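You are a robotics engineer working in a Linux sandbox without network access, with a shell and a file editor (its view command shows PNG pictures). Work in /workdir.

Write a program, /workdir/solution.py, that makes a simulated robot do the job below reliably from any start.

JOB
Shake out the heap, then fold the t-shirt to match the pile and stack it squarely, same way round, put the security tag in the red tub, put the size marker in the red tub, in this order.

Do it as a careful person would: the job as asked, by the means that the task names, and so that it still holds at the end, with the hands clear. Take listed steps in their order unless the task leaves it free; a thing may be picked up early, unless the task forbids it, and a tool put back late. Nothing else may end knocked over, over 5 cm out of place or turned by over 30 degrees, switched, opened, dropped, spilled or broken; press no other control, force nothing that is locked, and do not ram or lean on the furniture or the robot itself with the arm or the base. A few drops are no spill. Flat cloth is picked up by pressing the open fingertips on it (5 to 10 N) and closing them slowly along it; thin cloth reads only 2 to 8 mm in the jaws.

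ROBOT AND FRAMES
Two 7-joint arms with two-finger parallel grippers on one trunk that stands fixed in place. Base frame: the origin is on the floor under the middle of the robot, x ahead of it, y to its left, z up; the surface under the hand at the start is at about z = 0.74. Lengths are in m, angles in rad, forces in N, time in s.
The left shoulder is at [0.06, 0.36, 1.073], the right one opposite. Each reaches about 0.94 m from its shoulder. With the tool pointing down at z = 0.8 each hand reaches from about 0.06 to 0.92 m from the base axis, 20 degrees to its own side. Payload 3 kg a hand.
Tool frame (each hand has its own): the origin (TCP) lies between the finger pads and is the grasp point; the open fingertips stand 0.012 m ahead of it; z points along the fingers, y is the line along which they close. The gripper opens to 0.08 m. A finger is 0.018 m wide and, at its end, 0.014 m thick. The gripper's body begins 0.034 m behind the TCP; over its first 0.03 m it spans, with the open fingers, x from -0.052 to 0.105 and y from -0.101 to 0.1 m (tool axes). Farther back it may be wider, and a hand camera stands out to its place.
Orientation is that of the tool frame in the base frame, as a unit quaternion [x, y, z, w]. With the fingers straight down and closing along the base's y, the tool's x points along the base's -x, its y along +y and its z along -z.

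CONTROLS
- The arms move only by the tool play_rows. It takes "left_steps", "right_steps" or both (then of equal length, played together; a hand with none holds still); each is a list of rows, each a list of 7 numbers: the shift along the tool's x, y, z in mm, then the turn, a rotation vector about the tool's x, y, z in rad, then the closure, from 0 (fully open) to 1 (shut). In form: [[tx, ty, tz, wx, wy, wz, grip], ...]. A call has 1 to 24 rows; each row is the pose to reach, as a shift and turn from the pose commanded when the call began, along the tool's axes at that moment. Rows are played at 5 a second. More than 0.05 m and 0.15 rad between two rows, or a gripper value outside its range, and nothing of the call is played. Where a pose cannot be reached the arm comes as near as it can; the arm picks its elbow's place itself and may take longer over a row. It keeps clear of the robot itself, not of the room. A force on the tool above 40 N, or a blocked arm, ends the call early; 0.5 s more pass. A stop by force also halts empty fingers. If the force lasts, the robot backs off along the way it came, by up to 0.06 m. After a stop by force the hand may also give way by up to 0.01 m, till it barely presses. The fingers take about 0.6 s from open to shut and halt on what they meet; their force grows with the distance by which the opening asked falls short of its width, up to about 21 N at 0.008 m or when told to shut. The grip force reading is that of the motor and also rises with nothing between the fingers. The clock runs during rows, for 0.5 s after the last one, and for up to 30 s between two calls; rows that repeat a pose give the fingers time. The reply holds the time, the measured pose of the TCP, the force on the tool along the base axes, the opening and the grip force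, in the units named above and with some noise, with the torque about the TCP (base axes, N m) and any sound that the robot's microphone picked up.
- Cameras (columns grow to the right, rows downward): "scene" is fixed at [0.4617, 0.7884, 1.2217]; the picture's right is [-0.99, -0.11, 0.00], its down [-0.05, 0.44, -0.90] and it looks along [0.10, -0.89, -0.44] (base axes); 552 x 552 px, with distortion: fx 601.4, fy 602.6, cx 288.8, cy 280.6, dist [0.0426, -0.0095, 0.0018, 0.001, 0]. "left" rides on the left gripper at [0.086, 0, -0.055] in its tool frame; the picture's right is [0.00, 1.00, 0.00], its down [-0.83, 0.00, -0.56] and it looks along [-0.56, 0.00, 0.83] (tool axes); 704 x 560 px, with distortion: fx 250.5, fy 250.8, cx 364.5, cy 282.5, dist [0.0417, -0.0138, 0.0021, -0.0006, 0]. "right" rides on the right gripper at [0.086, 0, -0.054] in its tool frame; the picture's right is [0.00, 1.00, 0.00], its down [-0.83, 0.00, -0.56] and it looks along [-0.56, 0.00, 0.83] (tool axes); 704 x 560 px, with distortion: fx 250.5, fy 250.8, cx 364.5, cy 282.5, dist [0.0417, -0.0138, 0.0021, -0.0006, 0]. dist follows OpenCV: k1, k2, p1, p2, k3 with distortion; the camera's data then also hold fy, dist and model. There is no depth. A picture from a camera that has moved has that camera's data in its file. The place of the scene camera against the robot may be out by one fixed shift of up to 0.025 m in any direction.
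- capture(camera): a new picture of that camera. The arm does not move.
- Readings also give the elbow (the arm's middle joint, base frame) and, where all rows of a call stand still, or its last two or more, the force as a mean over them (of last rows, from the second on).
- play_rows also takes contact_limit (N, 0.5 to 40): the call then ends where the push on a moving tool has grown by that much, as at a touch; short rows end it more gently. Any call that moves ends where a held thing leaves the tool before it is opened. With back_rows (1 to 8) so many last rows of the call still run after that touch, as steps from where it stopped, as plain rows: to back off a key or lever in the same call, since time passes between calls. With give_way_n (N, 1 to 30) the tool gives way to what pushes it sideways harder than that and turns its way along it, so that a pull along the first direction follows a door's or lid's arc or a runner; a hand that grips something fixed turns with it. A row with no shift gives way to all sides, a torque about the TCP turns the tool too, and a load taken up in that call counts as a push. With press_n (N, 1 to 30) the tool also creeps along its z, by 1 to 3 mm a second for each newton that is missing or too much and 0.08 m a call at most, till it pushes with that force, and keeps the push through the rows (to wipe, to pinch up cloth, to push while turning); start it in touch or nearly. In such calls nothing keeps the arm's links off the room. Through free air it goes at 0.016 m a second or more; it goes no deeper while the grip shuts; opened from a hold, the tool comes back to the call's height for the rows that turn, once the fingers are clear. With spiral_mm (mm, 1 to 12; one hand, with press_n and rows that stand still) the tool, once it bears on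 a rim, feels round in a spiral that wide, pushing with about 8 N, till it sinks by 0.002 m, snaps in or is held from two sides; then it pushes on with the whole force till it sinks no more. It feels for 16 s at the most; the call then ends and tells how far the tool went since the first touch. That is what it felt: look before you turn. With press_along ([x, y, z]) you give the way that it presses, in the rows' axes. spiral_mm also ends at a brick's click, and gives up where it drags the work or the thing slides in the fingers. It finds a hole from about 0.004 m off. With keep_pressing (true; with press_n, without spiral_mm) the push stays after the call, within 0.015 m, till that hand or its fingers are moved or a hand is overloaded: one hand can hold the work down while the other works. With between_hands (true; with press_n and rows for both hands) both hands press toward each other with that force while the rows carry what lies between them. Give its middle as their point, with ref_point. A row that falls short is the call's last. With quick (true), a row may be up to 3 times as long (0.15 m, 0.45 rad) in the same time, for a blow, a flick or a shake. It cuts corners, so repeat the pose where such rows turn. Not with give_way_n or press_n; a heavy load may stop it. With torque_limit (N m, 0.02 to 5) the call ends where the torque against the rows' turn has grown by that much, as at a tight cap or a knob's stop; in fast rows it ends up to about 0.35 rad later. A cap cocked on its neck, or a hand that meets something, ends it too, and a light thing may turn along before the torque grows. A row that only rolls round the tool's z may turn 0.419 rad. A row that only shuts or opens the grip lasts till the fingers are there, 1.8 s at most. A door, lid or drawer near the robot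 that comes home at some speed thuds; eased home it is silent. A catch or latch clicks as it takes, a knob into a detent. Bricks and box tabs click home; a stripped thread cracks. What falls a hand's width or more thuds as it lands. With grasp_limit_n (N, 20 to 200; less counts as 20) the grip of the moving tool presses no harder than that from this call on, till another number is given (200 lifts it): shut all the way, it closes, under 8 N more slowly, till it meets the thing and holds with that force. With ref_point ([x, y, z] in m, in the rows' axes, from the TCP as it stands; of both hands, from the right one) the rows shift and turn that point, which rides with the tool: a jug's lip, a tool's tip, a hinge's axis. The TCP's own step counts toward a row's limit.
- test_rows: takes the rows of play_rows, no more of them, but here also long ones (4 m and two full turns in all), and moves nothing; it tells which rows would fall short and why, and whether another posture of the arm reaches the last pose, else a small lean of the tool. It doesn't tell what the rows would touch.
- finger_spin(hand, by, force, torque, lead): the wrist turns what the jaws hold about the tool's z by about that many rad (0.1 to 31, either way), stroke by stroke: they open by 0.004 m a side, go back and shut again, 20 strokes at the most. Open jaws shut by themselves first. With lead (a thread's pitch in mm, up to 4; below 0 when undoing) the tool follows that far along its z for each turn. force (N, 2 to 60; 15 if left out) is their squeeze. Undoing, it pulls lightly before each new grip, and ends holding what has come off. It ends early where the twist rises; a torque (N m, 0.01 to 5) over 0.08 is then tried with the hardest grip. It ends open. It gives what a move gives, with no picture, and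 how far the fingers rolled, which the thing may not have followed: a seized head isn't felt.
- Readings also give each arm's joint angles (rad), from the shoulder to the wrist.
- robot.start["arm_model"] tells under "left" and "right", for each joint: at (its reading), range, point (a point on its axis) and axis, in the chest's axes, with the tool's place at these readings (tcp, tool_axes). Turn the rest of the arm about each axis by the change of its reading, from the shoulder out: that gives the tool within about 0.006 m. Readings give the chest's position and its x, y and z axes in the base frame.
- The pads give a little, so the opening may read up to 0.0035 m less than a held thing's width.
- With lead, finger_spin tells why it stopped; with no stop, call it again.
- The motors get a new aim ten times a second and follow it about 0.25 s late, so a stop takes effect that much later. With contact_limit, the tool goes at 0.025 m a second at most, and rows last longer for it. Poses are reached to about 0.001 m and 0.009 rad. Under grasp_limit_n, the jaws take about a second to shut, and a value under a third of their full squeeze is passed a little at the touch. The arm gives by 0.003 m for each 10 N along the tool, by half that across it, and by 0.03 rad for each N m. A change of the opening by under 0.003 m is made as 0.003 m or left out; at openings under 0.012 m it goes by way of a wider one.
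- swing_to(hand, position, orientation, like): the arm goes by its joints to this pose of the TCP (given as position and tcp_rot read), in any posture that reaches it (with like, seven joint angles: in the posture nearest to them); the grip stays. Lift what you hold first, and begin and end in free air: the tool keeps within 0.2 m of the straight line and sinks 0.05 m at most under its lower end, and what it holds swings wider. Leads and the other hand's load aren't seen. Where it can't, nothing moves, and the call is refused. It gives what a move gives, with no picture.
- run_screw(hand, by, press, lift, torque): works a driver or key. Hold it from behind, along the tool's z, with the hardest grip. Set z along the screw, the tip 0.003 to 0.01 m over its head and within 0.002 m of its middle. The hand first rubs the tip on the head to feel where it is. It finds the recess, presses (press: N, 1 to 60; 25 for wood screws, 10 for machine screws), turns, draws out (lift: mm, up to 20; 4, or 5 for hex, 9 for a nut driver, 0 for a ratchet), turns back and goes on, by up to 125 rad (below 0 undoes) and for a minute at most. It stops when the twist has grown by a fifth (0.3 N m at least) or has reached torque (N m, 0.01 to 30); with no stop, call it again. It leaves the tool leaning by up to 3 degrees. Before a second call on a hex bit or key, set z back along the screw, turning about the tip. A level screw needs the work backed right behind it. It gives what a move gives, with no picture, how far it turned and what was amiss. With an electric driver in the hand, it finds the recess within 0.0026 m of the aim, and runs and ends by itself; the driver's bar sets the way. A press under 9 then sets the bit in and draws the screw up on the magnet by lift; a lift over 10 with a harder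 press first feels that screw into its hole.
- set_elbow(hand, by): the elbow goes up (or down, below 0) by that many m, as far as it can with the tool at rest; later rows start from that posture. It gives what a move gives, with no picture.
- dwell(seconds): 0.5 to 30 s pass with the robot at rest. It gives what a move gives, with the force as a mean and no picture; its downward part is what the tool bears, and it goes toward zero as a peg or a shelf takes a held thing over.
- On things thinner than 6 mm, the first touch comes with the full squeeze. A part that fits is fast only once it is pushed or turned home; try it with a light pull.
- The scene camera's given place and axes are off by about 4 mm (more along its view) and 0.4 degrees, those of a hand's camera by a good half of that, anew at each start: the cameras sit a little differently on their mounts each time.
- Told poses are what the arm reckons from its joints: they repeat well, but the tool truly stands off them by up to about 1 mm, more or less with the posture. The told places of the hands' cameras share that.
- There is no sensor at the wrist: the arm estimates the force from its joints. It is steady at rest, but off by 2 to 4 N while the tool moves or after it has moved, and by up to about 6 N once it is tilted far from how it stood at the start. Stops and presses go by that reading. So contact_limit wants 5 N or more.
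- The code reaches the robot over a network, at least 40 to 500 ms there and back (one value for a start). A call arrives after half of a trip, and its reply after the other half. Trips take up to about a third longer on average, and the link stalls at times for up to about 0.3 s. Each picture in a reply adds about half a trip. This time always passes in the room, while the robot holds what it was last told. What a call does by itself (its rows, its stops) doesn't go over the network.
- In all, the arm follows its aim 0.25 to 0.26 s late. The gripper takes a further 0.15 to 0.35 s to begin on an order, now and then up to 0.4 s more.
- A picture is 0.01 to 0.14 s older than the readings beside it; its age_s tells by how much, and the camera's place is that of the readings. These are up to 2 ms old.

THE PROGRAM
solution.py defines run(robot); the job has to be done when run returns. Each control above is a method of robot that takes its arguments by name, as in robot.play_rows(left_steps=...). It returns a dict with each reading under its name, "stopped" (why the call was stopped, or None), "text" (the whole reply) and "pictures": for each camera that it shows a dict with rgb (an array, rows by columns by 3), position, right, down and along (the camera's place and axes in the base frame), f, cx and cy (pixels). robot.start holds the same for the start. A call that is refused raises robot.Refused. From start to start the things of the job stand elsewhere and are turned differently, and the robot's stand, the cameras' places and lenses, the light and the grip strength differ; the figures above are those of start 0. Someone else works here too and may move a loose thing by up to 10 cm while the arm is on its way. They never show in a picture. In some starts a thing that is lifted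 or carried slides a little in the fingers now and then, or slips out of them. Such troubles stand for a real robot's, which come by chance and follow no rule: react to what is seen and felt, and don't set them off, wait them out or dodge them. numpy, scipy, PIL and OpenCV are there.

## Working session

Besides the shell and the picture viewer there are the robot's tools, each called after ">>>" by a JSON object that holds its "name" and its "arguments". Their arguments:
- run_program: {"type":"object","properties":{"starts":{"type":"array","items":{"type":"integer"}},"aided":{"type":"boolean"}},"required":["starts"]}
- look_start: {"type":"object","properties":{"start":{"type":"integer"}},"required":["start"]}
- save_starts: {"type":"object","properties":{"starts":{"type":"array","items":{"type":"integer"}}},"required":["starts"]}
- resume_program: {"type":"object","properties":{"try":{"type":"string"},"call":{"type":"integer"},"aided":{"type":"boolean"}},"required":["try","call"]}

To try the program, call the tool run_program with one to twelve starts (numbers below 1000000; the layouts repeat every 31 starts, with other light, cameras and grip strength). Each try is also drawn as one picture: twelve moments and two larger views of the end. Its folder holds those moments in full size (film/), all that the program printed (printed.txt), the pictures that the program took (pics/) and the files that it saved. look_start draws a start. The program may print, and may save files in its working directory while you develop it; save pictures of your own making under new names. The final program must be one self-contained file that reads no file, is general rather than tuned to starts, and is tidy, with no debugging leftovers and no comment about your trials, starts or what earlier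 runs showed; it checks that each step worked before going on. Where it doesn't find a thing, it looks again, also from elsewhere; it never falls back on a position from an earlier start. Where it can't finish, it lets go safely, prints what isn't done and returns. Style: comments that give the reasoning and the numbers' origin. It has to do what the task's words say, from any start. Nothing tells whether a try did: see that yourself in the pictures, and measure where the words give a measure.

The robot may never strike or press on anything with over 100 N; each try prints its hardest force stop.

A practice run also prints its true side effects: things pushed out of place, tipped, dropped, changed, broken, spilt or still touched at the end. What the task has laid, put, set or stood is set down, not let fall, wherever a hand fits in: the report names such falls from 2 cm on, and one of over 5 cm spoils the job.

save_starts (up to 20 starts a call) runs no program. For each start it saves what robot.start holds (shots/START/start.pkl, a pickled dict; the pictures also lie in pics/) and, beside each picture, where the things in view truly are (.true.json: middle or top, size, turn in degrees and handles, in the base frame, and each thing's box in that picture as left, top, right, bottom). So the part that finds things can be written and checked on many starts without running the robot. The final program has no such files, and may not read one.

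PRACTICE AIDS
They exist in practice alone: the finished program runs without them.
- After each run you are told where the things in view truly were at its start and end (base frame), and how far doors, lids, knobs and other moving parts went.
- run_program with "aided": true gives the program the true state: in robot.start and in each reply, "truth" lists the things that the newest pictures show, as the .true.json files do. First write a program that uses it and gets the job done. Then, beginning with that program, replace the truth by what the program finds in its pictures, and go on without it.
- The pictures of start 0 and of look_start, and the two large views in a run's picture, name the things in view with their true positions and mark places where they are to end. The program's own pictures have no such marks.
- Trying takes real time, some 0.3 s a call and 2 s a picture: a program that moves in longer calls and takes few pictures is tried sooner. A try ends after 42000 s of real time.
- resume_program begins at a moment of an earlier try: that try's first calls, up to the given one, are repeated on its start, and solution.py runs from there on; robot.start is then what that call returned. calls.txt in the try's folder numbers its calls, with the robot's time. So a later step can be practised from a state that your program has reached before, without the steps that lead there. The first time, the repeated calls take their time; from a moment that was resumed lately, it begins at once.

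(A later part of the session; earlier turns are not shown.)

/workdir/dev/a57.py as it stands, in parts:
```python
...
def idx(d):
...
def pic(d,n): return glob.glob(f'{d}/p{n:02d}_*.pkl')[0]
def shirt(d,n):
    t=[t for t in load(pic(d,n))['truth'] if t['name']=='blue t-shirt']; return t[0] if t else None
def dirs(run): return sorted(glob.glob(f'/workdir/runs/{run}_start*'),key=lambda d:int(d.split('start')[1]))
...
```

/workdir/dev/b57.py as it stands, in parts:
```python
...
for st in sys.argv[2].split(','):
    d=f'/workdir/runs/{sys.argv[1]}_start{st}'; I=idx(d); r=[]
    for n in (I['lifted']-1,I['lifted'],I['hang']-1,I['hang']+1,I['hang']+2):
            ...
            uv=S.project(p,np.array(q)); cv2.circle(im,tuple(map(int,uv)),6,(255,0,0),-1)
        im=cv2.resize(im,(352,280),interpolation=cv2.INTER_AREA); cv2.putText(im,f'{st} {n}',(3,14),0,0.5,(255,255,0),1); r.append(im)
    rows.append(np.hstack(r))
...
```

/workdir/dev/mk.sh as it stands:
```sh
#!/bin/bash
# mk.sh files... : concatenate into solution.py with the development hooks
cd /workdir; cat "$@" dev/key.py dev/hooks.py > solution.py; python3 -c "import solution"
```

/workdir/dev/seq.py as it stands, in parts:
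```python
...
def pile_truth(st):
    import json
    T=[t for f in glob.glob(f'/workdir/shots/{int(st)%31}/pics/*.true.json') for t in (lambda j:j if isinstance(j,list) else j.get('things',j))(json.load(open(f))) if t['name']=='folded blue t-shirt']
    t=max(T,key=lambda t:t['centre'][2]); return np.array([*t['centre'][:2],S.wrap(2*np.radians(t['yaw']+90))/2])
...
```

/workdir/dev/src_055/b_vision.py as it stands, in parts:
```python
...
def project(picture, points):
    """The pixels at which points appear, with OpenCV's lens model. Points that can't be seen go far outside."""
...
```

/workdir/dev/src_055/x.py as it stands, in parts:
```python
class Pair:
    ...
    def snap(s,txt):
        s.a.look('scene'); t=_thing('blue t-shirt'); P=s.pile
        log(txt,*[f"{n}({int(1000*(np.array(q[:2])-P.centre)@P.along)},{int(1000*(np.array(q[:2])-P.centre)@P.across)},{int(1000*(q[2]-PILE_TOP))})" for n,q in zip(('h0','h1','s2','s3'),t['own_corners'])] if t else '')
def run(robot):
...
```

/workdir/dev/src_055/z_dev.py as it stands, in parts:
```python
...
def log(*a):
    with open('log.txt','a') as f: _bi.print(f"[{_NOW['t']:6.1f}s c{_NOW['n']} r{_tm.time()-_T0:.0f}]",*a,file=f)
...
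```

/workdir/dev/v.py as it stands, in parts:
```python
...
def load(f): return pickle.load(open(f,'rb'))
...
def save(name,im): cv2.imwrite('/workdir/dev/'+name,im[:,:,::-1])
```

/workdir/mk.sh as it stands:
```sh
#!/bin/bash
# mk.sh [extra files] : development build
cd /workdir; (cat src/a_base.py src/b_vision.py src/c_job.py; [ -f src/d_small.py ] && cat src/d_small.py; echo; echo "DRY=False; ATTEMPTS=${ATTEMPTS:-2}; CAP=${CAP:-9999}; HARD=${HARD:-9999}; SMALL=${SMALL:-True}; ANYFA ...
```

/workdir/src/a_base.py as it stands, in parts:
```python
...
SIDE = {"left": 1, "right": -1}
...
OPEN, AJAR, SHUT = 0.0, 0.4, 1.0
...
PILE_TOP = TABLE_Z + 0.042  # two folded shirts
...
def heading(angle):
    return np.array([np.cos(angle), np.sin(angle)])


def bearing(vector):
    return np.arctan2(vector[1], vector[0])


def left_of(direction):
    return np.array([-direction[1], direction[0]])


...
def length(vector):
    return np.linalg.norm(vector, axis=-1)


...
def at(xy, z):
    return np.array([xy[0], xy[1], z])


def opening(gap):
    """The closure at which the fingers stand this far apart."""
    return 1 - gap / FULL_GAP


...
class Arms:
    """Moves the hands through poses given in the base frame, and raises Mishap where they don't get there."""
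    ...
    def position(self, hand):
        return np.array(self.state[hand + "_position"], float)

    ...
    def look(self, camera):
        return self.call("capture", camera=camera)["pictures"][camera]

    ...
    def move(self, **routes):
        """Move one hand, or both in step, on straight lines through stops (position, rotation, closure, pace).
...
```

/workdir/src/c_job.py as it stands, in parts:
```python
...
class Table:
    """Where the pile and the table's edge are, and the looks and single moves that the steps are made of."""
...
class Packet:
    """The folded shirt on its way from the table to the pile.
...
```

View /workdir/dev/o.png

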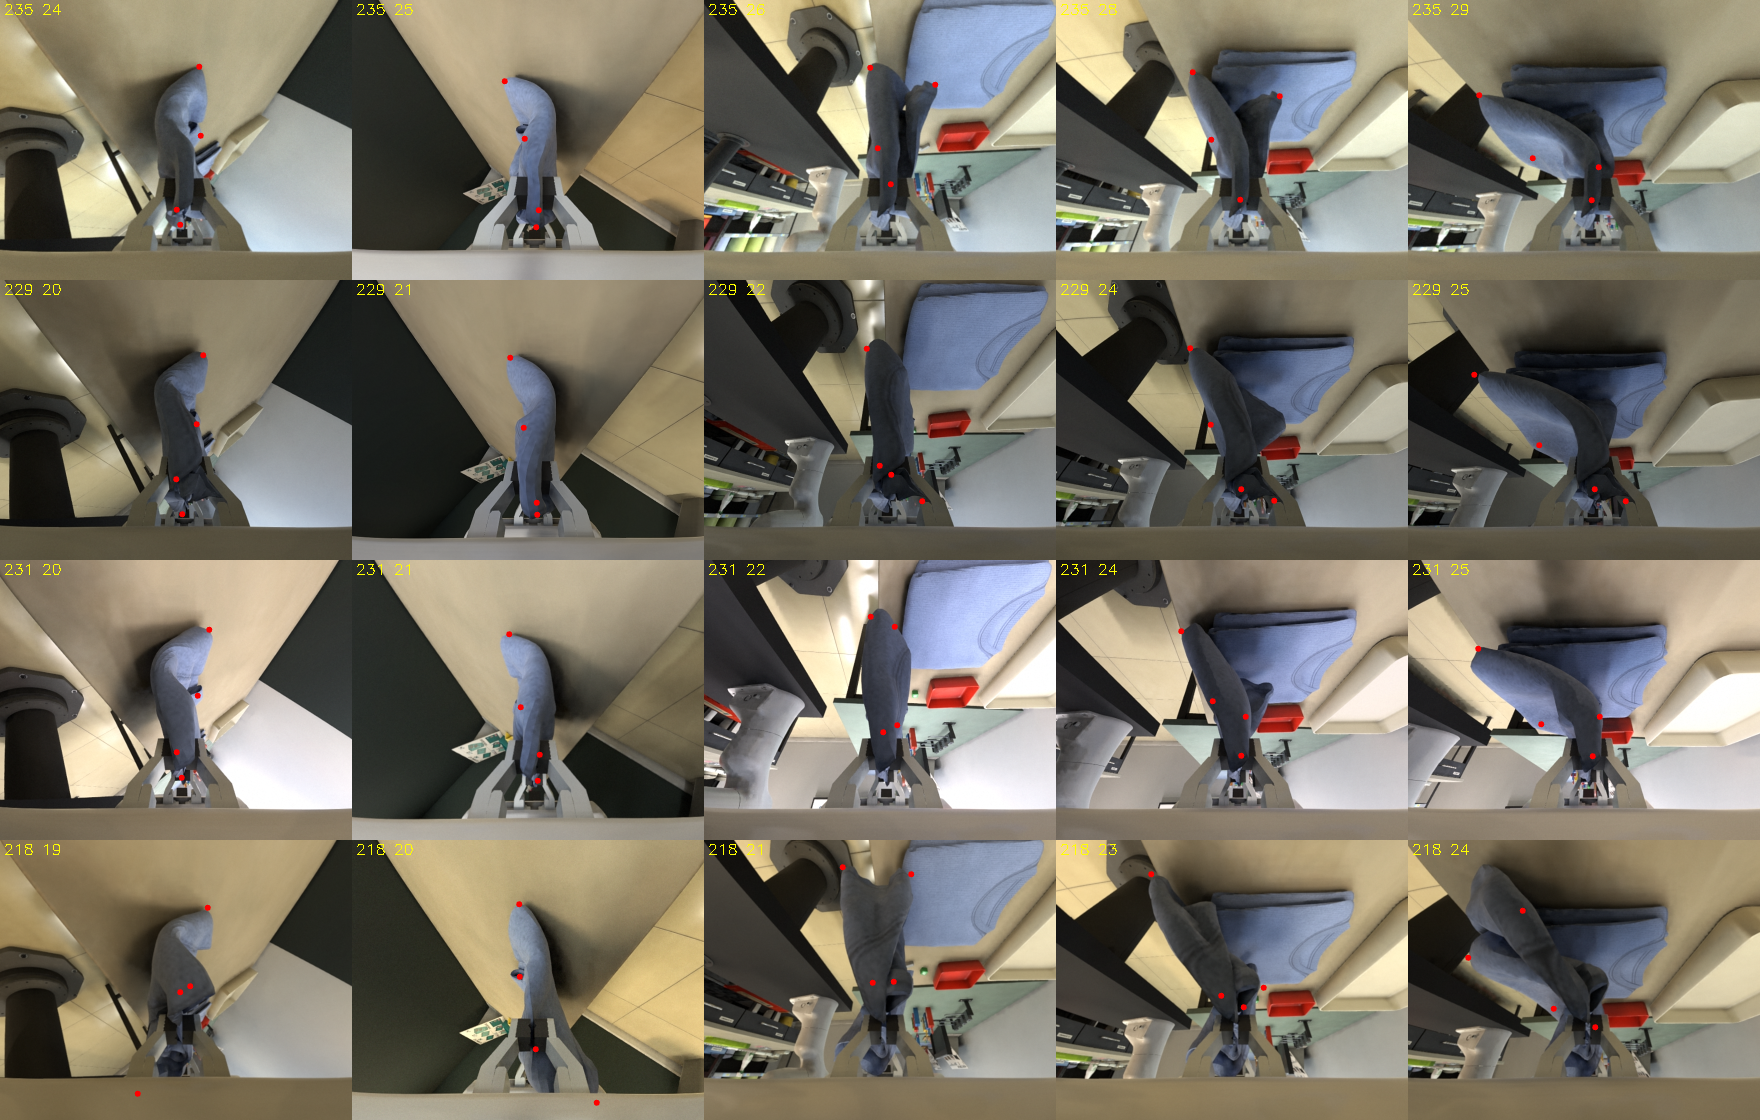

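```bash
cd /workdir/dev; cat > c57.py <<'E'
from a57 import *
np.set_printoptions(precision=0,suppress=True,linewidth=250)
for d in dirs(sys.argv[1]):
    st=d.split('start')[1]; P=pile_truth(st); a=S.heading(P[2]); b=S.left_of(a); I=idx(d)
    loc=lambda q:np.array([(np.array(q[:2])-P[:2])@a,(np.array(q[:2])-P[:2])@b,q[2]-0.782])*1000
    y,skew,size,w=I['pk']; out=f"{st} s{size*1000:.0f} w{w*1000:.0f} "
    for name,n in(('scoop',I['scoop']),('lift',I['lifted'])):
        C=np.array(shirt(d,n)['corners']); C=C[np.argsort(-C[:,0])[:2]]; C=C[np.argsort(-C[:,1])]
        out+=f"{name} {(C[:,0]-I['edge']-size)*1000} y {(C[:,1]-y)*1000} "
    for name,n in(('mid2',I['hang']+2),('laid',I['laid']),('end',I['stack']-1)):
        C=np.array([loc(q) for q in shirt(d,n)['corners']]); C=C[np.argsort(C[:,0])[:2]]; C=C[np.argsort(-C[:,1])]
        out+=f"| {name} {C[:,0]} y {C[:,1]} "
    print(out)
E
python3 c57.py 057
```

```text
218 s200 w176 scoop [-39. -45.] y [ 88. -78.] lift [-38. -64.] y [  69. -103.] | mid2 [-152.  -87.] y [  45. -127.] | laid [-112.  -79.] y [ 124. -125.] | end [-113.  -71.] y [ 124. -131.] 
220 s217 w179 scoop [-44. -50.] y [ 89. -72.] lift [-64. -67.] y [ 82. -81.] | mid2 [-119. -109.] y [ 82. -85.] | laid [-108. -101.] y [ 84. -85.] | end [-105. -101.] y [ 87. -85.] 
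221 s210 w175 scoop [-46. -29.] y [ 92. -67.] lift [-60. -45.] y [ 76. -85.] | mid2 [-119. -104.] y [  76. -105.] | laid [-112.  -95.] y [  72. -109.] | end [-112.  -94.] y [  72. -110.] 
226 s202 w175 scoop [-27. -24.] y [ 85. -75.] lift [-37. -33.] y [ 70. -87.] | mid2 [-127. -111.] y [ 53. -99.] | laid [-117. -107.] y [ 58. -99.] | end [-118. -107.] y [  56. -100.] 
229 s210 w195 scoop [-50. -50.] y [ 81. -86.] lift [-68. -59.] y [ 79. -92.] | mid2 [-120. -116.] y [  89. -101.] | laid [-106. -107.] y [  92. -100.] | end [-55. -92.] y [116. -81.] 
230 s214 w177 scoop [-41. -48.] y [ 86. -70.] lift [-62. -74.] y [ 65. -88.] | mid2 [-128. -105.] y [ 71. -96.] | laid [-115.  -92.] y [ 74. -98.] | end [-114.  -91.] y [ 73. -98.] 
231 s208 w182 scoop [-43. -35.] y [ 89. -75.] lift [-61. -47.] y [ 79. -85.] | mid2 [-120. -111.] y [  80. -107.] | laid [-111. -107.] y [  82. -107.] | end [-111.  -60.] y [  63. -133.] 
235 s214 w171 scoop [-44. -41.] y [ 85. -66.] lift [-63. -51.] y [ 72. -77.] | mid2 [-126. -125.] y [ 74. -85.] | laid [-116. -115.] y [ 75. -84.] | end [-113. -114.] y [ 77. -85.] 
236 s222 w173 scoop [-40. -39.] y [ 88. -67.] lift [-56. -57.] y [ 73. -81.] | mid2 [-126. -134.] y [ 81. -83.] | laid [-117. -117.] y [ 82. -80.] | end [-118. -117.] y [ 82. -80.] 
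242 s217 w175 scoop [-41. -39.] y [ 87. -63.] lift [-63. -56.] y [ 81. -74.] | mid2 [-127. -132.] y [ 89. -87.] | laid [-110. -112.] y [ 91. -87.] | end [-102. -111.] y [ 97. -82.] 
243 s208 w191 scoop [-48. -45.] y [ 91. -72.] lift [-60. -57.] y [ 75. -90.] | mid2 [-123. -122.] y [ 90. -97.] | laid [-109. -109.] y [ 92. -97.] | end [-108. -108.] y [ 92. -97.] 
247 s212 w181 scoop [-42. -49.] y [ 83. -78.] lift [-58. -63.] y [ 73. -89.] | mid2 [-123. -114.] y [ 83. -94.] | laid [-110. -103.] y [ 85. -93.] | end [-111. -103.] y [ 85. -93.] 
```

```bash
cd /workdir/dev; cat > d57.py <<'E'
from a57 import *
np.set_printoptions(precision=0,suppress=True,linewidth=250)
rows=[]
for st in sys.argv[2].split(','):
    d=f'/workdir/runs/{sys.argv[1]}_start{st}'; I=idx(d); r=[]
    P=pile_truth(st); a=S.heading(P[2]); b=S.left_of(a)
    loc=lambda q:np.array([(np.array(q[:2])-P[:2])@a,(np.array(q[:2])-P[:2])@b,q[2]-0.782])*1000
    for n in (I['laid']-1,I['laid'],I['wiped']):
        p=load(pic(d,n)); t=shirt(d,n)
        print(st,n,np.array([loc(q) for q in t['corners']]).ravel(),'own',np.array([loc(q) for q in t['own_corners']]).ravel())
        if n==I['laid']-1: im=cv2.resize(p['rgb'][160:560,160:560],(500,500),interpolation=cv2.INTER_CUBIC); im=(255*(im/255.)**0.6).astype(np.uint8)
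        else:
            c=np.array([*P[:2],0.81]); uv=S.project(p,c); h=int(p['f']*0.15/np.linalg.norm(c-p['position']))
            im=cv2.resize(cv2.getRectSubPix(p['rgb'],(2*h,2*h),tuple(map(float,uv))),(500,500),interpolation=cv2.INTER_CUBIC)
        cv2.putText(im,f'{st} {n}',(3,14),0,0.5,(255,255,0),1); r.append(im)
    rows.append(np.hstack(r))
save('o.png',np.vstack(rows))
E
python3 d57.py 057 247,229,231; for s in 229 231 247; do grep -n "laid\|wiped" ../runs/057_start$s/log.txt | cut -c1-30; done; sed -n '/^11[2-9] /,/^122 /p' ../runs/057_start229/moves.txt | cut -c1-330 | head -20
```

```text
247 25 [-110.   85.   10. -103.  -93.   20.   41.  -85.   17.   48.   90.   26.] own [ 59.  38.  41.  56. -36.  36.   3.  37.  14.  23.  29.   0.]
247 26 [-110.   85.   10. -103.  -93.   20.   40.  -85.   17.   48.   90.   26.] own [ 59.  38.  41.  56. -36.  36.   3.  37.  14.  23.  29.   0.]
247 27 [-111.   85.   10. -103.  -93.   20.  101.  -79.   17.   87.   95.   13.] own [ 95.  43.   1.  80. -30.   1.   3.  35.  15.  23.  29.   0.]
229 26 [-107. -100.   11.   47. -102.   22.   61.   90.   53. -106.   92.   14.] own [ 61.  90.  53.  51. -41.  38.  36.  21.   8.  40.  62.   0.]
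229 27 [-107. -100.   11.   47. -102.   22.   61.   90.   53. -106.   92.   14.] own [ 61.  90.  53.  51. -41.  38.  36.  21.   8.  40.  62.   0.]
229 28 [ -93.  -81.   15.  104. -107.    8.  135.   91.   -8.  -55.  116.   10.] own [135.  89. -32.  88. -43.   3.  43.  20.   0.  66.  63.   0.]
231 26 [-111.   82.    5. -107. -107.    7.   42.  -99.   26.   47.   86.   35.] own [ 60.  40.  24.  49. -50.  19.  15.  26.  10.  24. -15.   1.]
231 27 [-111.   82.    5. -107. -107.    7.   41.  -99.   26.   49.   84.   18.] own [ 59.  40.  25.  49. -50.  19.  15.  26.  10.  23. -15.   1.]
231 28 [-111.   63.   16.  -60. -132.    2.  134.  -86.   19.   78.   98.    3.] own [ 83.  35.   1.  91. -47.   4.  28.  20.  13.  24. -15.   1.]
57:[ 235.4s c111 r2336] laid {
59:[ 244.1s c116 r2418] wiped 
55:[ 223.0s c110 r2087] laid {
57:[ 232.2s c115 r2174] wiped 
54:[ 218.4s c107 r2052] laid {
56:[ 227.2s c112 r2122] wiped 
112 237.0 {} | l n1 [0.6116, 0.1926, 0.8196] gap 0.0358 F [-0.4, -0.6, 0.5] q [-0.529, 0.653, 0.74, 2.164, -0.176, 0.442, -1.337] | r n1 [0.6082, 0.0435, 0.8189] gap 0.0365 F [0.0, -0.7, -0.9] q [0.379, 0.7, 0.246, 1.827, 0.305, 0.454, -1.258]
113 239.6 {} | l n9 [0.6834, 0.1956, 0.8819] gap 0.0358 F [0.9, -0.3, -1.3] q [-0.567, 0.663, 0.801, 2.012, -0.168, 0.464, -1.403] | r n9 [0.6798, 0.0407, 0.8821] gap 0.0365 F [-0.4, 0.2, -0.5] q [0.346, 0.696, 0.239, 1.686, 0.253, 0.464, -1.285]
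114 240.9 {} | r n4 [0.6001, -0.0796, 0.961] gap 0.0365 F [1.0, 0.7, -0.7] q [0.087, 0.23, 0.374, 2.189, 0.457, 0.471, -1.522]
115 244.1 {'hand': 'right'} | r n0 [0.4498, -0.2807, 1.0506] gap 0.0365 F [0.0, 0.0, -1.5] q [0.23, -0.435, -0.026, 2.574, -0.017, 1.004, 0.218]
117 248.1 {} | l n16 [0.6884, 0.1231, 0.9126] gap 0.0137 F [0.8, -0.5, -1.8] q [-0.37, 0.616, 0.737, 1.927, -0.176, 0.517, -1.248]
118 250.5 {'hand': 'left'} | l n0 [0.5998, 0.4001, 1.1198] gap 0.0137 F [0.9, -0.2, 0.1] q [-0.127, 0.106, 0.063, 1.77, -0.021, 1.513, -0.063]
119 251.9 {'quick': True} | l n1 [0.6602, 0.45, 1.1201] gap 0.0797 F [1.3, 0.4, 1.3] q [-0.103, 0.33, -0.04, 1.461, -0.023, 1.602, -0.14]
121 253.3 {'quick': True} | l n3 [0.5795, 0.6512, 1.1504] gap 0.0797 F [1.2, -0.1, 0.4] q [-0.321, 0.272, -0.178, 1.478, -0.066, 1.62, -0.492]
123 255.3 {'quick': True} | l n6 [0.6369, 0.1209, 1.0666] gap 0.0797 F [1.0, 1.8, -0.8] q [0.218, 0.398, 0.185, 1.506, 0.012, 1.478, 0.394]
125 256.6 {'quick': True} | l n2 [0.6786, 0.1232, 0.9696] gap 0.0797 F [1.3, -0.9, 0.6] q [0.213, 0.593, 0.166, 1.45, -0.002, 1.333, 0.358]
127 258.8 {'quick': True} | l n5 [0.5735, 0.1296, 0.8093] gap 0.0797 F [0.3, 1.0, 1.4] q [0.293, 0.487, 0.122, 2.162, -0.122, 0.501, 0.51]
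128 261.0 {'press_n': 7} | l n8 [0.5474, 0.123, 0.8028] gap 0.0797 F [2.6, 2.2, 4.7] q [0.347, 0.457, 0.094, 2.243, -0.098, 0.436, 0.668]
129 262.6 {'quick': True} | l n5 [0.6378, 0.1231, 1.0677] gap 0.0797 F [0.9, 1.3, 0.9] q [0.236, 0.4, 0.155, 1.499, 0.033, 1.485, 0.379]
131 263.8 {'quick': True} | l n2 [0.6779, 0.1229, 0.9706] gap 0.0797 F [-0.3, -3.1, 1.6] q [0.234, 0.595, 0.14, 1.443, 0.016, 1.342, 0.353]
```

View /workdir/dev/o.png

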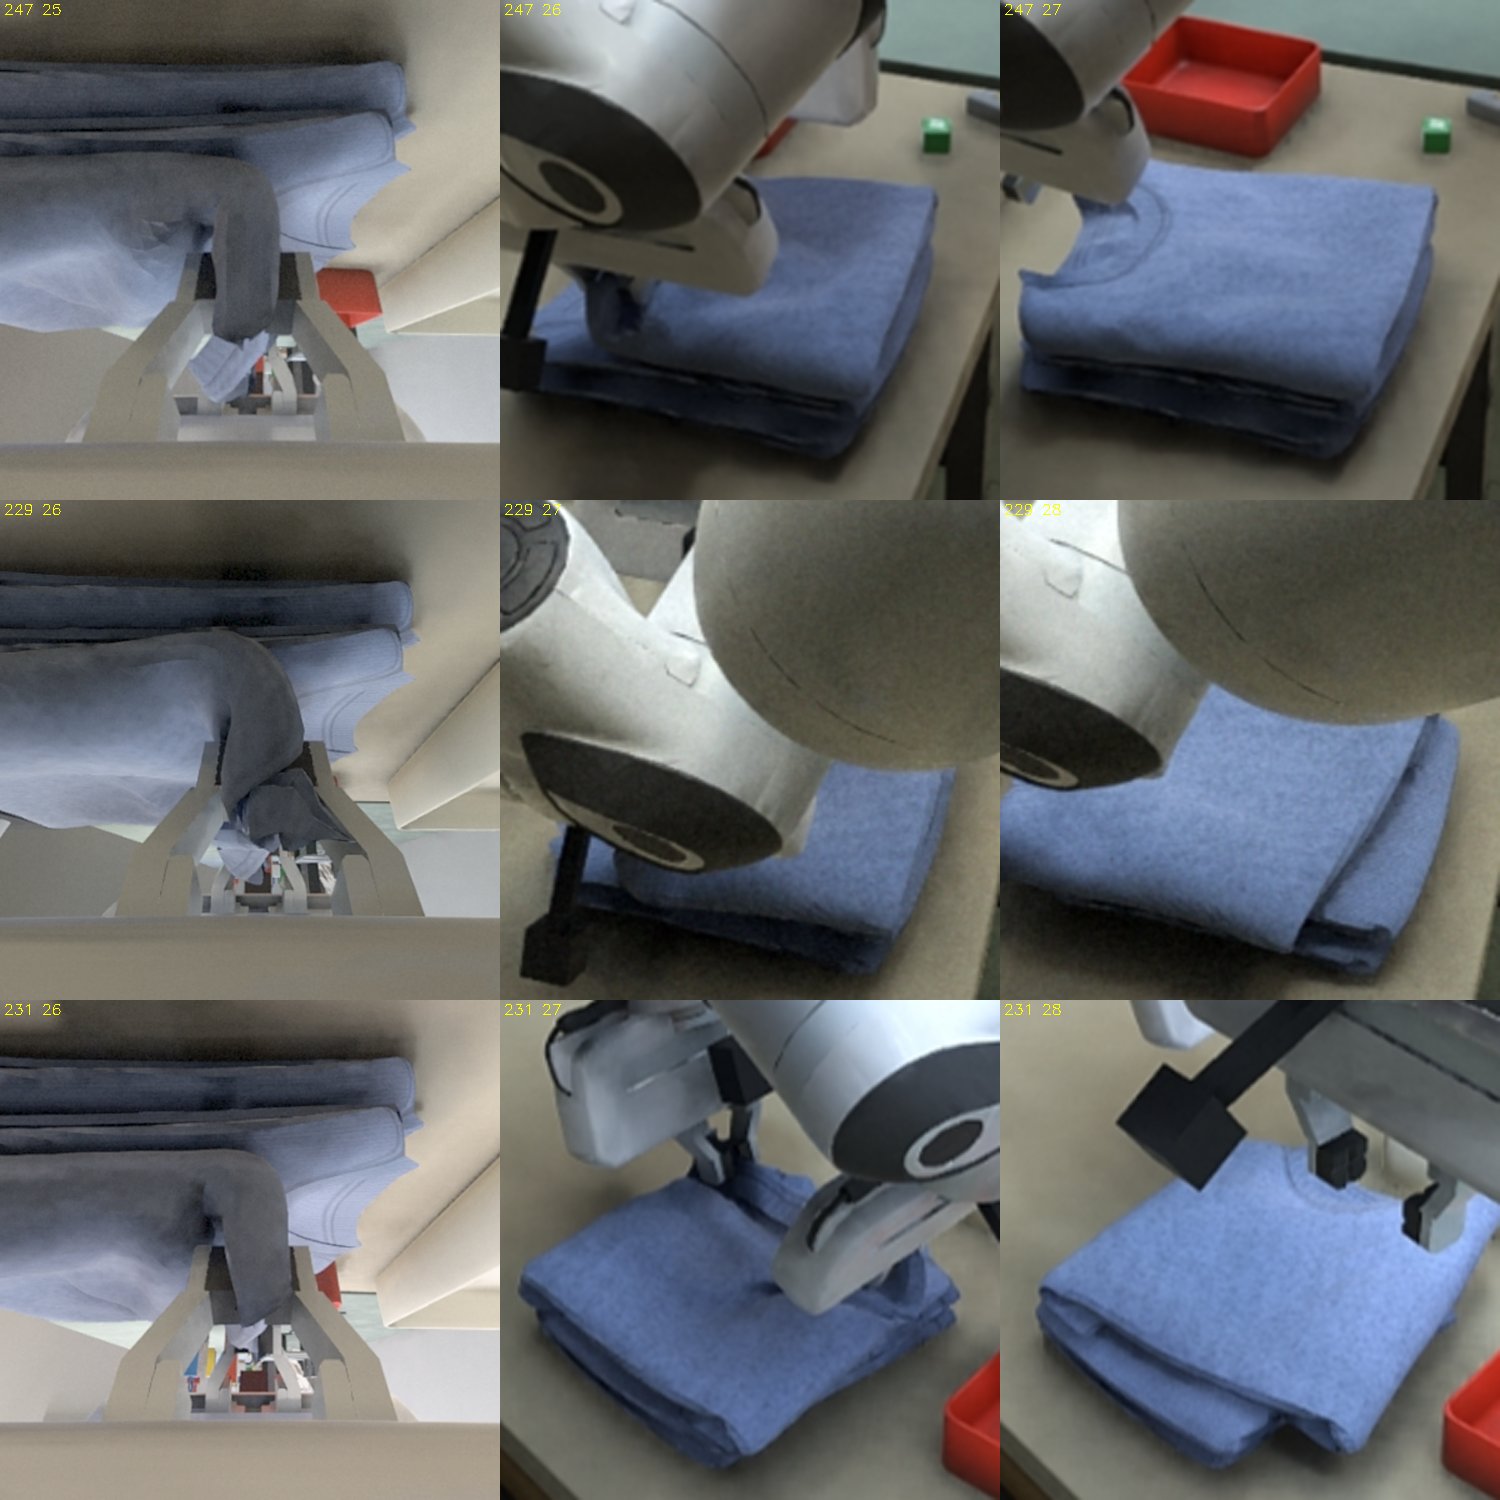

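```bash
cd /workdir/dev; ls ../runs | cut -d_ -f1 | sort | uniq -c | tail -22 | tr '\n' ' '; echo; for r in $(ls ../runs | cut -d_ -f1 | sort -u | tail -20); do n=$(grep -l "] laid" ../runs/${r}_*/log.txt 2>/dev/null | wc -l); echo -n "$r:$n "; done; echo
cat > drag.py <<'E'
from a57 import *
np.set_printoptions(precision=0,suppress=True,linewidth=250)
for run in sys.argv[1].split(','):
  for d in dirs(run):
    st=d.split('start')[1]; P=pile_truth(st); a=S.heading(P[2]); b=S.left_of(a)
    loc=lambda q:np.array([(np.array(q[:2])-P[:2])@a,(np.array(q[:2])-P[:2])@b,q[2]-0.782])*1000
    for l in open(d+'/log.txt'):
        w=l.split('] ',1)[-1].split()
        if not w or not l.startswith('['): continue
        if w[0]=='picture' and w[1].isdigit(): n=int(w[1])
        elif w[:2]==['packet','gaps']: g=w[2:]
        elif w[0] in('laid','end') and w[1]!='None':
            try: t=shirt(d,n)
            except Exception: continue
            if not t: continue
            C=np.array([loc(q) for q in t['corners']]); N=C[np.argsort(C[:,0])[:2]]; N=N[np.argsort(-N[:,1])]
            if w[0]=='laid': L=N; top=t['top_z']
            else: print(run,st,g,'laid',L[:,0],'top',round(top*1000-782),'drag',N[:,0]-L[:,0],'endtop',round(t['top_z']*1000-782),'neck',loc(t['neck']))
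E
python3 drag.py 046,047,048,049,050,051,053,054,057 2>&1 | tail -70
```

```text
     12 036       3 037       4 038      12 039      12 040      12 041      12 042       4 043      12 044       9 045      12 046       8 047      12 048       6 049      12 050       5 051      12 052       2 053       4 054      12 055       2 056      12 057 
038:4 039:7 040:11 041:10 042:10 043:4 044:11 045:9 046:12 047:8 048:12 049:0 050:0 051:0 052:0 053:1 054:4 055:0 056:2 057:12 
046 147 ['0.0044', '0.0051'] laid [-110. -116.] top 66 drag [-13.  -1.] endtop 43 neck [75. 15. 15.]
046 147 ['0.0099', '0.0089'] laid [-114. -110.] top 56 drag [2. 2.] endtop 35 neck [102.   5.   9.]
046 149 ['0.0051', '0.0062'] laid [-101. -110.] top 62 drag [20.  3.] endtop 30 neck [118.  -1.  -4.]
046 150 ['0.0065', '0.0083'] laid [-123. -112.] top 58 drag [-0.  8.] endtop 33 neck [90.  3.  1.]
046 150 ['0.004', '0.0079'] laid [ -94. -104.] top 52 drag [-1.  0.] endtop 33 neck [ 94. -12.   7.]
046 151 ['0.0084', '0.0073'] laid [ -96. -106.] top 48 drag [11. -3.] endtop 35 neck [99. -2.  1.]
046 152 ['0.0078', '0.0045'] laid [-113. -106.] top 68 drag [-2.  0.] endtop 33 neck [ 99. -15.   1.]
046 154 ['0.0096', '0.0067'] laid [ -94. -101.] top 69 drag [-6.  1.] endtop 35 neck [114.  18.   3.]
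046 156 ['0.0068', '0.0084'] laid [-117. -120.] top 52 drag [0. 0.] endtop 30 neck [ 97. -15.   1.]
046 156 ['0.0064', '0.0058'] laid [-104.  -97.] top 55 drag [2. 0.] endtop 31 neck [108.  -3.   4.]
046 157 ['0.0075', '0.0072'] laid [-117. -115.] top 54 drag [-1.  0.] endtop 35 neck [92. -0.  1.]
046 158 ['0.0063', '0.0084'] laid [-108. -113.] top 66 drag [0. 0.] endtop 33 neck [101.   2.   2.]
046 159 ['0.0032', '0.008'] laid [-117. -105.] top 70 drag [0. 0.] endtop 35 neck [91. 15.  1.]
046 168 ['0.0063', '0.0084'] laid [-102. -109.] top 56 drag [19.  0.] endtop 31 neck [ 95. -12.   1.]
046 174 ['0.008', '0.005'] laid [-111. -108.] top 58 drag [-2. -1.] endtop 40 neck [95.  1.  1.]
047 2 ['0.0', '0.0'] laid [ 49. -10.] top 56 drag [0. 0.] endtop 56 neck [ -1. 322. -38.]
047 4 ['0.0', '0.0'] laid [103.   5.] top 56 drag [0. 0.] endtop 56 neck [199. 316. -38.]
047 9 ['0.0', '0.0'] laid [118.  15.] top 56 drag [0. 0.] endtop 56 neck [206. 260. -38.]
047 13 ['0.0', '0.0'] laid [118.  15.] top 56 drag [0. 0.] endtop 56 neck [206. 311. -38.]
047 14 ['0.0', '0.0'] laid [110.   8.] top 56 drag [0. 0.] endtop 56 neck [200. 300. -38.]
047 23 ['0.0', '0.0'] laid [ 61. -27.] top 56 drag [0. 0.] endtop 56 neck [169. 274. -38.]
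047 27 ['0.0', '0.0'] laid [86. 18.] top 56 drag [0. 0.] endtop 56 neck [ 28. 280. -38.]
047 154 ['0.0', '0.0'] laid [106.   8.] top 56 drag [0. 0.] endtop 56 neck [202. 269. -38.]
048 180 ['0.0088', '0.0063'] laid [-110. -115.] top 58 drag [0. 0.] endtop 37 neck [104.   9.   3.]
048 181 ['0.0084', '0.0084'] laid [-107. -102.] top 62 drag [2. 0.] endtop 29 neck [110.   2.   1.]
048 183 ['0.009', '0.0083'] laid [-105. -108.] top 62 drag [-4.  0.] endtop 37 neck [108.   4.   1.]
048 185 ['0.0081', '0.0084'] laid [ -94. -104.] top 70 drag [7. 5.] endtop 34 neck [114. -12.  -2.]
048 187 ['0.0094', '0.008'] laid [ -97. -100.] top 75 drag [11.  4.] endtop 38 neck [113.  15.   0.]
048 189 ['0.0088', '0.0055'] laid [-112. -111.] top 58 drag [-0.  2.] endtop 31 neck [103.  15.   2.]
048 190 ['0.0104', '0.005'] laid [ -96. -102.] top 54 drag [ 6. -3.] endtop 36 neck [109.   5.   1.]
048 191 ['0.0091', '0.0061'] laid [-125. -118.] top 53 drag [-1.  0.] endtop 41 neck [84.  9.  2.]
048 192 ['0.0083', '0.0048'] laid [-121. -113.] top 49 drag [-1. -1.] endtop 39 neck [80. 19.  8.]
048 195 ['0.0088', '0.0077'] laid [-104. -111.] top 66 drag [ 1. -1.] endtop 36 neck [100.  -1.   1.]
048 197 ['0.0109', '0.005'] laid [-106.  -86.] top 80 drag [ 6. -6.] endtop 34 neck [105.   6.   1.]
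048 199 ['0.008', '0.0038'] laid [-102. -105.] top 78 drag [-4.  0.] endtop 37 neck [105.   3.   5.]
053 62 ['0.0', '0.0'] laid [88. 20.] top 56 drag [0. 0.] endtop 56 neck [ 30. 305. -38.]
054 38 ['0.0', '0.0'] laid [94. 26.] top 56 drag [0. 0.] endtop 56 neck [ 36. 305. -38.]
054 44 ['0.0', '0.0'] laid [118.  15.] top 56 drag [0. 0.] endtop 56 neck [206. 311. -38.]
054 58 ['0.0', '0.0'] laid [86. 18.] top 56 drag [0. 0.] endtop 56 neck [ 28. 280. -38.]
054 62 ['0.0', '0.0'] laid [88. 20.] top 56 drag [0. 0.] endtop 56 neck [ 30. 305. -38.]
057 218 ['0.0024', '0.0027'] laid [-112.  -79.] top 86 drag [27. -7.] endtop 47 neck [88. -7.  1.]
057 220 ['0.0086', '0.0092'] laid [-108. -101.] top 61 drag [ 2. -3.] endtop 31 neck [101.   1.   1.]
057 221 ['0.0088', '0.0042'] laid [-112.  -95.] top 53 drag [ 7. 16.] endtop 32 neck [109.  10.   3.]
057 226 ['0.0076', '0.005'] laid [-117. -107.] top 49 drag [18. 11.] endtop 39 neck [88. 19. 29.]
057 229 ['0.0089', '0.0091'] laid [-106. -107.] top 60 drag [29.  4.] endtop 30 neck [106. -11.  -9.]
057 230 ['0.0104', '0.0046'] laid [-115.  -92.] top 72 drag [6. 2.] endtop 38 neck [109.  22.   1.]
057 231 ['0.008', '0.0061'] laid [-111. -107.] top 51 drag [-3. 30.] endtop 35 neck [107.   3.   0.]
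057 235 ['0.0099', '0.009'] laid [-116. -115.] top 58 drag [6. 9.] endtop 32 neck [101.   9.   1.]
057 236 ['0.0084', '0.0078'] laid [-117. -117.] top 55 drag [ 0. -3.] endtop 37 neck [85. 14.  8.]
057 242 ['0.0097', '0.008'] laid [-110. -112.] top 54 drag [5. 0.] endtop 42 neck [106.  11.   1.]
057 243 ['0.0086', '0.0092'] laid [-109. -109.] top 63 drag [4. 3.] endtop 31 neck [98. -2.  1.]
057 247 ['0.01', '0.007'] laid [-110. -103.] top 67 drag [5. 5.] endtop 31 neck [105.  10.   1.]
```

```bash
cd /workdir; sed -n 120,300p src/a_base.py; for s in 229 231; do sed -n 106,114p runs/057_start$s/calls.txt | cut -c1-160; grep "] pile\|lifted\|] packet" runs/057_start$s/log.txt | tail -5 | cut -c1-200; done; cat src/x.py | head -50
```

```text
def stretched_right(position, lean=None):
    """The right hand reaching over to the shirt, which lies on the left, near the end of its reach.

    The fingers point away from the shoulder, the more so the higher they are. The camera is on top, where it
    can't meet the table.
    """
    if lean is None:
        lean = np.interp(position[2], [0.76, 0.8, 1.15], [0.65, 0.7, 1.15])
    return tool(bearing(position[:2] - SHOULDER["right"][:2]) + np.pi, -lean)


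def splayed(hand, yaw, pitch, splay):
    """One of two hands side by side that close along the direction `yaw`, the fingers pitched toward it.

    Wrists and cameras lean outward by `splay`; only so can the two grips come as close as a folded shirt needs.
    """
    side = SIDE[hand]
    return turn([0, 0, yaw]) @ turn([0, -pitch, 0]) @ turn([-splay * side, 0, 0]) @ tool(-side * np.pi / 2)


def left_tool(yaw, *places):
    """The left hand at the table, as upright as its reach to these places allows.

    It leans only about the closing line, since both fingertips must touch for a pinch, and by 0.34 at most,
    since beyond that the camera's side of the gripper comes down on the table.
    """
    outward = np.sign(heading(yaw) @ (places[0][:2] - SHOULDER["left"][:2]))
    for lean in (0, 0.12, 0.24, 0.34):
        if max(wrist_span("left", place, tool(yaw, outward * lean)) for place in places) < 0.706:
            break
    return tool(yaw, outward * lean)


def left_yaw(xy, closing, later=0.0):
    """Of the yaws that close along `closing`, the one that keeps the last joint nearest the middle of its range.

    That middle lies an eighth of a turn off the arm's bearing. The hand must also be able to turn on by `later`.
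    """
    middle = bearing(xy - SHOULDER["left"][:2]) - 0.78
    choices = bearing(closing) - np.pi / 2 + np.pi * np.arange(-3, 4)
    return min(choices, key=lambda yaw: max(abs(yaw - middle), abs(yaw + later + 0.7)))


def right_can_turn(position, yaw):
    """Whether this yaw keeps the right arm's last joint 0.4 inside its range of 2.9 each way."""
    return abs(wrap(yaw - bearing(position - SHOULDER["right"]) - 0.78)) < 2.5


def hand_outline(position, rot, gap):
    """Points on the gripper, by the measures in the robot's description.

    Its body is a bar along the closing line. Only the camera, and a box opposite it, stand out to the sides.
    """
    body = [(side * x, y, z) for side in (-1, 1) for x, z in ((0.02, -0.034), (0.03, -0.064))
            for y in np.linspace(-0.101, 0.101, 15)]
    fittings = list(product((-0.052, 0.07, 0.105), (-0.02, 0.02), [-0.05]))
    fingers = [(x, side * (gap / 2 + thick), z) for x in (-0.01, 0, 0.01) for side in (-1, 1)
               for thick, z in ((0, FINGERTIP), (0.014, FINGERTIP), (0.02, -0.015))]
    return position + np.array(body + fittings + fingers) @ rot.T


def clearance(points, obstacles):
    """The least room between the points and the obstacles, each given as an outline and the height of its top."""
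    return min(np.maximum(box.outside(points[:, :2]), points[:, 2] - top).min() for box, top in obstacles)


# ---------------------------------------------------------------- moving


class Arms:
    """Moves the hands through poses given in the base frame, and raises Mishap where they don't get there."""

    def __init__(self, robot):
        self.robot = robot
        self.state = dict(robot.start)
        self.grip = {hand: float(np.clip(opening(self.gap(hand)), 0, 1)) for hand in SIDE}

    def position(self, hand):
        return np.array(self.state[hand + "_position"], float)

    def rotation(self, hand):
        return Rotation.from_quat(self.state[hand + "_tcp_rot"]).as_matrix()

    def gap(self, hand):
        return self.state[hand + "_finger_gap"]

    def call(self, control, **arguments):
        try:
            reply = getattr(self.robot, control)(**arguments)
        except self.robot.Refused as refusal:
            raise Mishap(f"{control} was refused: {refusal}")
        self.state.update(reply)
        return reply

    def look(self, camera):
        return self.call("capture", camera=camera)["pictures"][camera]

    def swing(self, hand, position, rot, like):
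        self.call("swing_to", hand=hand, position=list(map(float, position)),
                  orientation=list(map(float, Rotation.from_matrix(rot).as_quat())), like=like)

    def subdivided(self, poses, scale):
        """Put poses in between wherever a step is longer than a row may be: 0.05 m and 0.15 rad, times `scale`."""
        last = {hand: (self.position(hand), self.rotation(hand)) for hand in poses}
        tracks = {hand: [] for hand in poses}
        for row in zip(*poses.values()):
            spins = {h: Rotation.from_matrix(last[h][1].T @ r).as_rotvec() for h, (_, r, _) in zip(poses, row)}
            size = max(max(length(p - last[h][0]) / 0.0495, length(spins[h]) / 0.145)
                       for h, (p, _, _) in zip(poses, row))
            parts = max(1, int(np.ceil(size / scale)))
            for hand, (p, r, g) in zip(poses, row):
                p0, r0 = last[hand]
                tracks[hand] += [(p0 + (p - p0) * k / parts, r0 @ turn(spins[hand] * k / parts), g)
                                 for k in range(1, parts + 1)]
                last[hand] = (p, r)
        return tracks

    def play(self, poses, **options):
        """Play a list of (position, rotation, closure) for each hand, a row each, in calls of 24 rows."""
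        poses = self.subdivided(poses, 3 if options.get("quick") else 1)
        for first in range(0, len(next(iter(poses.values()))), 24):
            parts = {hand: track[first:first + 24] for hand, track in poses.items()}
            steps = {}
            for hand, part in parts.items():
                p0, r0 = self.position(hand), self.rotation(hand)
                steps[hand + "_steps"] = [
                    [*map(float, 1000 * r0.T @ (p - p0)),
                     *map(float, Rotation.from_matrix(r0.T @ r).as_rotvec()), float(g)] for p, r, g in part]
                self.grip[hand] = part[-1][2]
            stopped = self.call("play_rows", **steps, **options)["stopped"]
            if stopped and "contact_limit" in options:
                return
            if stopped:
                raise Mishap(stopped)
            # A pose out of reach doesn't stop a call, so compare where the hands are with where they should be.
            for hand, part in parts.items():
                p, r, _ = part[-1]
                askew = Rotation.from_matrix(r.T @ self.rotation(hand)).magnitude()
                if "press_n" not in options and (length(p - self.position(hand)) > 0.025 or askew > 0.2):
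                    raise Mishap(f"the {hand} hand fell short")

    def move(self, **routes):
        """Move one hand, or both in step, on straight lines through stops (position, rotation, closure, pace).

        What a stop leaves out, or gives as None, stays as it was. The pace is the length of a row.
        """
        now = {hand: (self.position(hand), self.rotation(hand), self.grip[hand]) for hand in routes}
        tracks = {hand: [] for hand in routes}
        quick = False
        for leg in zip(*routes.values()):
            goals, rows = {}, 1
            for hand, stop in zip(routes, leg):
                p, r, g, pace = (list(stop) + [None] * 4)[:4]
                p0, r0, g0 = now[hand]
                p = p0 if p is None else np.asarray(p, float)
                r = r0 if r is None else r
                pace = pace or 0.045
                quick |= pace > 0.048
                spin = Rotation.from_matrix(r0.T @ r).as_rotvec()
                goals[hand] = (p, r, g0 if g is None else g, spin)
                rows = max(rows, int(np.ceil(length(p - p0) / pace)),
                           int(np.ceil(length(spin) / max(0.13, 2.9 * pace))))
            for hand, (p, r, g, spin) in goals.items():
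                p0, r0, _ = now[hand]
                tracks[hand] += [(p0 + (p - p0) * k / rows, r0 @ turn(spin * k / rows), g)
                                 for k in range(1, rows + 1)]
                now[hand] = (p, r, g)
        self.play(tracks, **({"quick": True} if quick else {}))

    def feel_to(self, hand, position):
        """Go there slowly and stop at a touch; tells whether the way was free.

        10 N is safely above the 6 N by which the force reading may be off.
        """
        way = np.linspace(self.position(hand), position, 9)[1:]
        self.play({hand: [(p, self.rotation(hand), self.grip[hand]) for p in way]}, contact_limit=10)
        return not self.state["stopped"]
106 231.6 s capture
107 233.4 s play_rows
108 233.5 s capture
109 235.4 s play_rows
110 235.5 s capture
111 235.7 s capture
112 237.0 s play_rows
113 239.6 s play_rows
114 240.9 s play_rows
[ 186.2s c83 r1721] pile [0.568 0.123] -0.0 0.212 0.174 ([0.569, 0.121], np.float64(-0.017))
[ 188.6s c85 r1724] packet 0.021 skew -0.02 size 0.213 0.196 off [0.097 0.05 ] edge 0.421
[ 196.6s c89 r1819] packet 0.044 skew 0.02 size 0.193 0.195 off [-0.003 -0.002] edge 0.42
[ 219.8s c97 r1979] packet gaps 0.0089 0.0091
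[ 221.2s c100 r2017] lifted 0.4578016211487384 0.019999999999999574 0.21031349773640867 0.1946811532942762
106 220.6 s play_rows
107 220.7 s capture
108 223.0 s play_rows
109 223.1 s capture
110 223.2 s capture
111 224.6 s play_rows
112 226.9 s play_rows
113 228.5 s play_rows
114 232.2 s swing_to
[ 176.3s c81 r1578] pile [ 0.581 -0.053] 0.087 0.212 0.177 ([0.582, -0.05], np.float64(0.087))
[ 179.0s c83 r1581] packet 0.012 skew -0.12 size 0.214 0.179 off [0.088 0.025] edge 0.425
[ 186.5s c87 r1679] packet 0.022 skew 0.02 size 0.195 0.182 off [-0.006  0.002] edge 0.426
[ 205.2s c95 r1763] packet gaps 0.008 0.0061
[ 206.7s c98 r1795] lifted 0.4617849617988545 0.019999999999999574 0.20809327902850033 0.18244356921395727

class Pair:
    def __init__(s,job):
        s.job=job; a=s.a=job.arms; s.pile=job.pile
        s.right, left = a.position("right")[:2], a.position("left")[:2]
        s.width, s.middle, s.facing = length(left - s.right), (left + s.right) / 2, bearing(left - s.right) - np.pi / 2
        s.rots = {hand: a.rotation(hand) for hand in SHOULDER}
    def carry(s,*stops,tilt=0,narrow=0):
        routes = {"left": [], "right": []}
        for xy, z, angle, pace in stops:
            for hand, side in (("left", 1), ("right", -1)):
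                position = at(xy + side * (s.width-narrow) / 2 * np.cos(tilt)* left_of(heading(angle)), z-side*s.width/2*np.sin(tilt))
                spin = angle - s.facing
                if hand == "right":
                    spin = min(spin, 0.5 + bearing(position - SHOULDER[hand]) - bearing(s.right - SHOULDER[hand][:2]))
                routes[hand].append((position, reaching(hand, position, turn(spin * UP) @ s.rots[hand]), None, pace))
        s.a.move(**routes)
    def over(s,along,above,pace=0.025,side=0,yaw=0):
        return s.pile.centre + along * s.pile.along+side*s.pile.across, PILE_TOP + above, bearing(s.pile.along)+yaw, pace
    def lift(s):
        m,f=s.middle,s.facing
        s.carry((m, 0.79, f, 0.02), (m + [0.04, -0.015], 0.95, f, 0.04), (m + [0.07, -0.09], 1.23, f, 0.04), *[s.over(0.06, 0.455, 0.03)] * 7)
    def snap(s,txt):
        s.a.look('scene'); t=_thing('blue t-shirt'); P=s.pile
        log(txt,*[f"{n}({int(1000*(np.array(q[:2])-P.centre)@P.along)},{int(1000*(np.array(q[:2])-P.centre)@P.across)},{int(1000*(q[2]-PILE_TOP))})" for n,q in zip(('h0','h1','s2','s3'),t['own_corners'])] if t else '')
def run(robot):
    job=Job(robot); job.locate_pile()
    cloth=job.fold_sides(*job.fitted())
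    job.take_shoulders(cloth)
    p=Pair(job); o=p.over; H=[o(0.06,0.455)]*6
    p.lift(); p.snap('plain')
    p.carry(*H,tilt=0.25); p.snap('right-high')
    p.carry(*H,tilt=-0.25); p.snap('left-high')
    p.carry(*H,narrow=0.03); p.snap('narrow')
    p.carry(*H); p.snap('plain2')
    p.carry(o(0.05,0.455,side=0.05),o(0.05,0.41,0.02,0.05),o(0.05,0.405,0.015,-0.02),o(0.0,0.39,0.02,-0.01),o(-0.155,0.22)); p.snap('sidedrag')
    p.carry(o(-0.05,0.36),*H); p.snap('plain3')
    p.carry(o(-0.01,0.455),o(0.0,0.41,0.02),o(0.09,0.40,0.02),o(0.06,0.40,0.02),o(-0.155,0.22)); p.snap('fwddrag')
    p.carry(o(-0.05,0.36),*H)
    p.carry(*H[:3],o(0.04,0.428,0.02),o(-0.06,0.33),tilt=0.25); p.carry(o(-0.155,0.22)); p.snap('tiltland')
```

```bash
cd /workdir; cp -r src dev/src_057; cat > src/wipe.py <<'E'


def run(robot):
    table = Table(Arms(robot)); arms = table.arms; arms.grip = {h: SHUT for h in SIDE}
    L, R = arms.position("left"), arms.position("right")
    mid, yaw = (L + R) / 2, bearing(L - R) - np.pi / 2
    pk = Packet(table); pk.width = length(L - R) + 0.046
    a, b = heading(yaw), left_of(heading(yaw))
    def over(along, above, pace=0.02, pitch=0.0):
        return at(mid[:2] + along * a, PILE_TOP + above), yaw, pitch, pace
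    def snap(txt, *cams):
        for c in cams or ["scene"]: arms.look(c)
        t = _NOW['shirt']; loc = lambda q: [int(1000 * v) for v in ((q[:2] - mid[:2]) @ a, (q[:2] - mid[:2]) @ b, q[2] - PILE_TOP)]
        C = sorted((loc(np.array(q)) for q in t['corners'])); C = sorted(C[:2], key=lambda c: -c[1]) + sorted(C[2:], key=lambda c: -c[1])
        print(txt, C, 'neck', loc(np.array(t['neck'])), 'top', round(t['top_z'] - PILE_TOP, 3))
    z0 = mid[2] - PILE_TOP
    wide = dict(wider=0.006, splay=pk.SPLAY + 0.04)
    variant = VARS['v']
    snap('laid', 'left', 'right')
    if variant == 0:
        pk.move(opening(0.036), over(0, z0)); snap('open', 'left', 'right')
        for k in (1, 2, 3):
            pk.move(opening(0.036), over(0.024 * k, z0 + (0.035 - z0) * k / 3, 0.0125, 0.05 * k), wider=0.002 * k, splay=pk.SPLAY + 0.04 * k / 3)
            snap(f'wipe{k}', 'left', 'right')
        pk.move(opening(0.036), over(0.072, 0.1, 0.04, 0.15), **wide); snap('up', 'left', 'right')
    else:
        exec(VARS['code'], dict(globals(), **locals()))
E
VARS="v=0" ./mk.sh src/wipe.py
```

```text
(no output)
```

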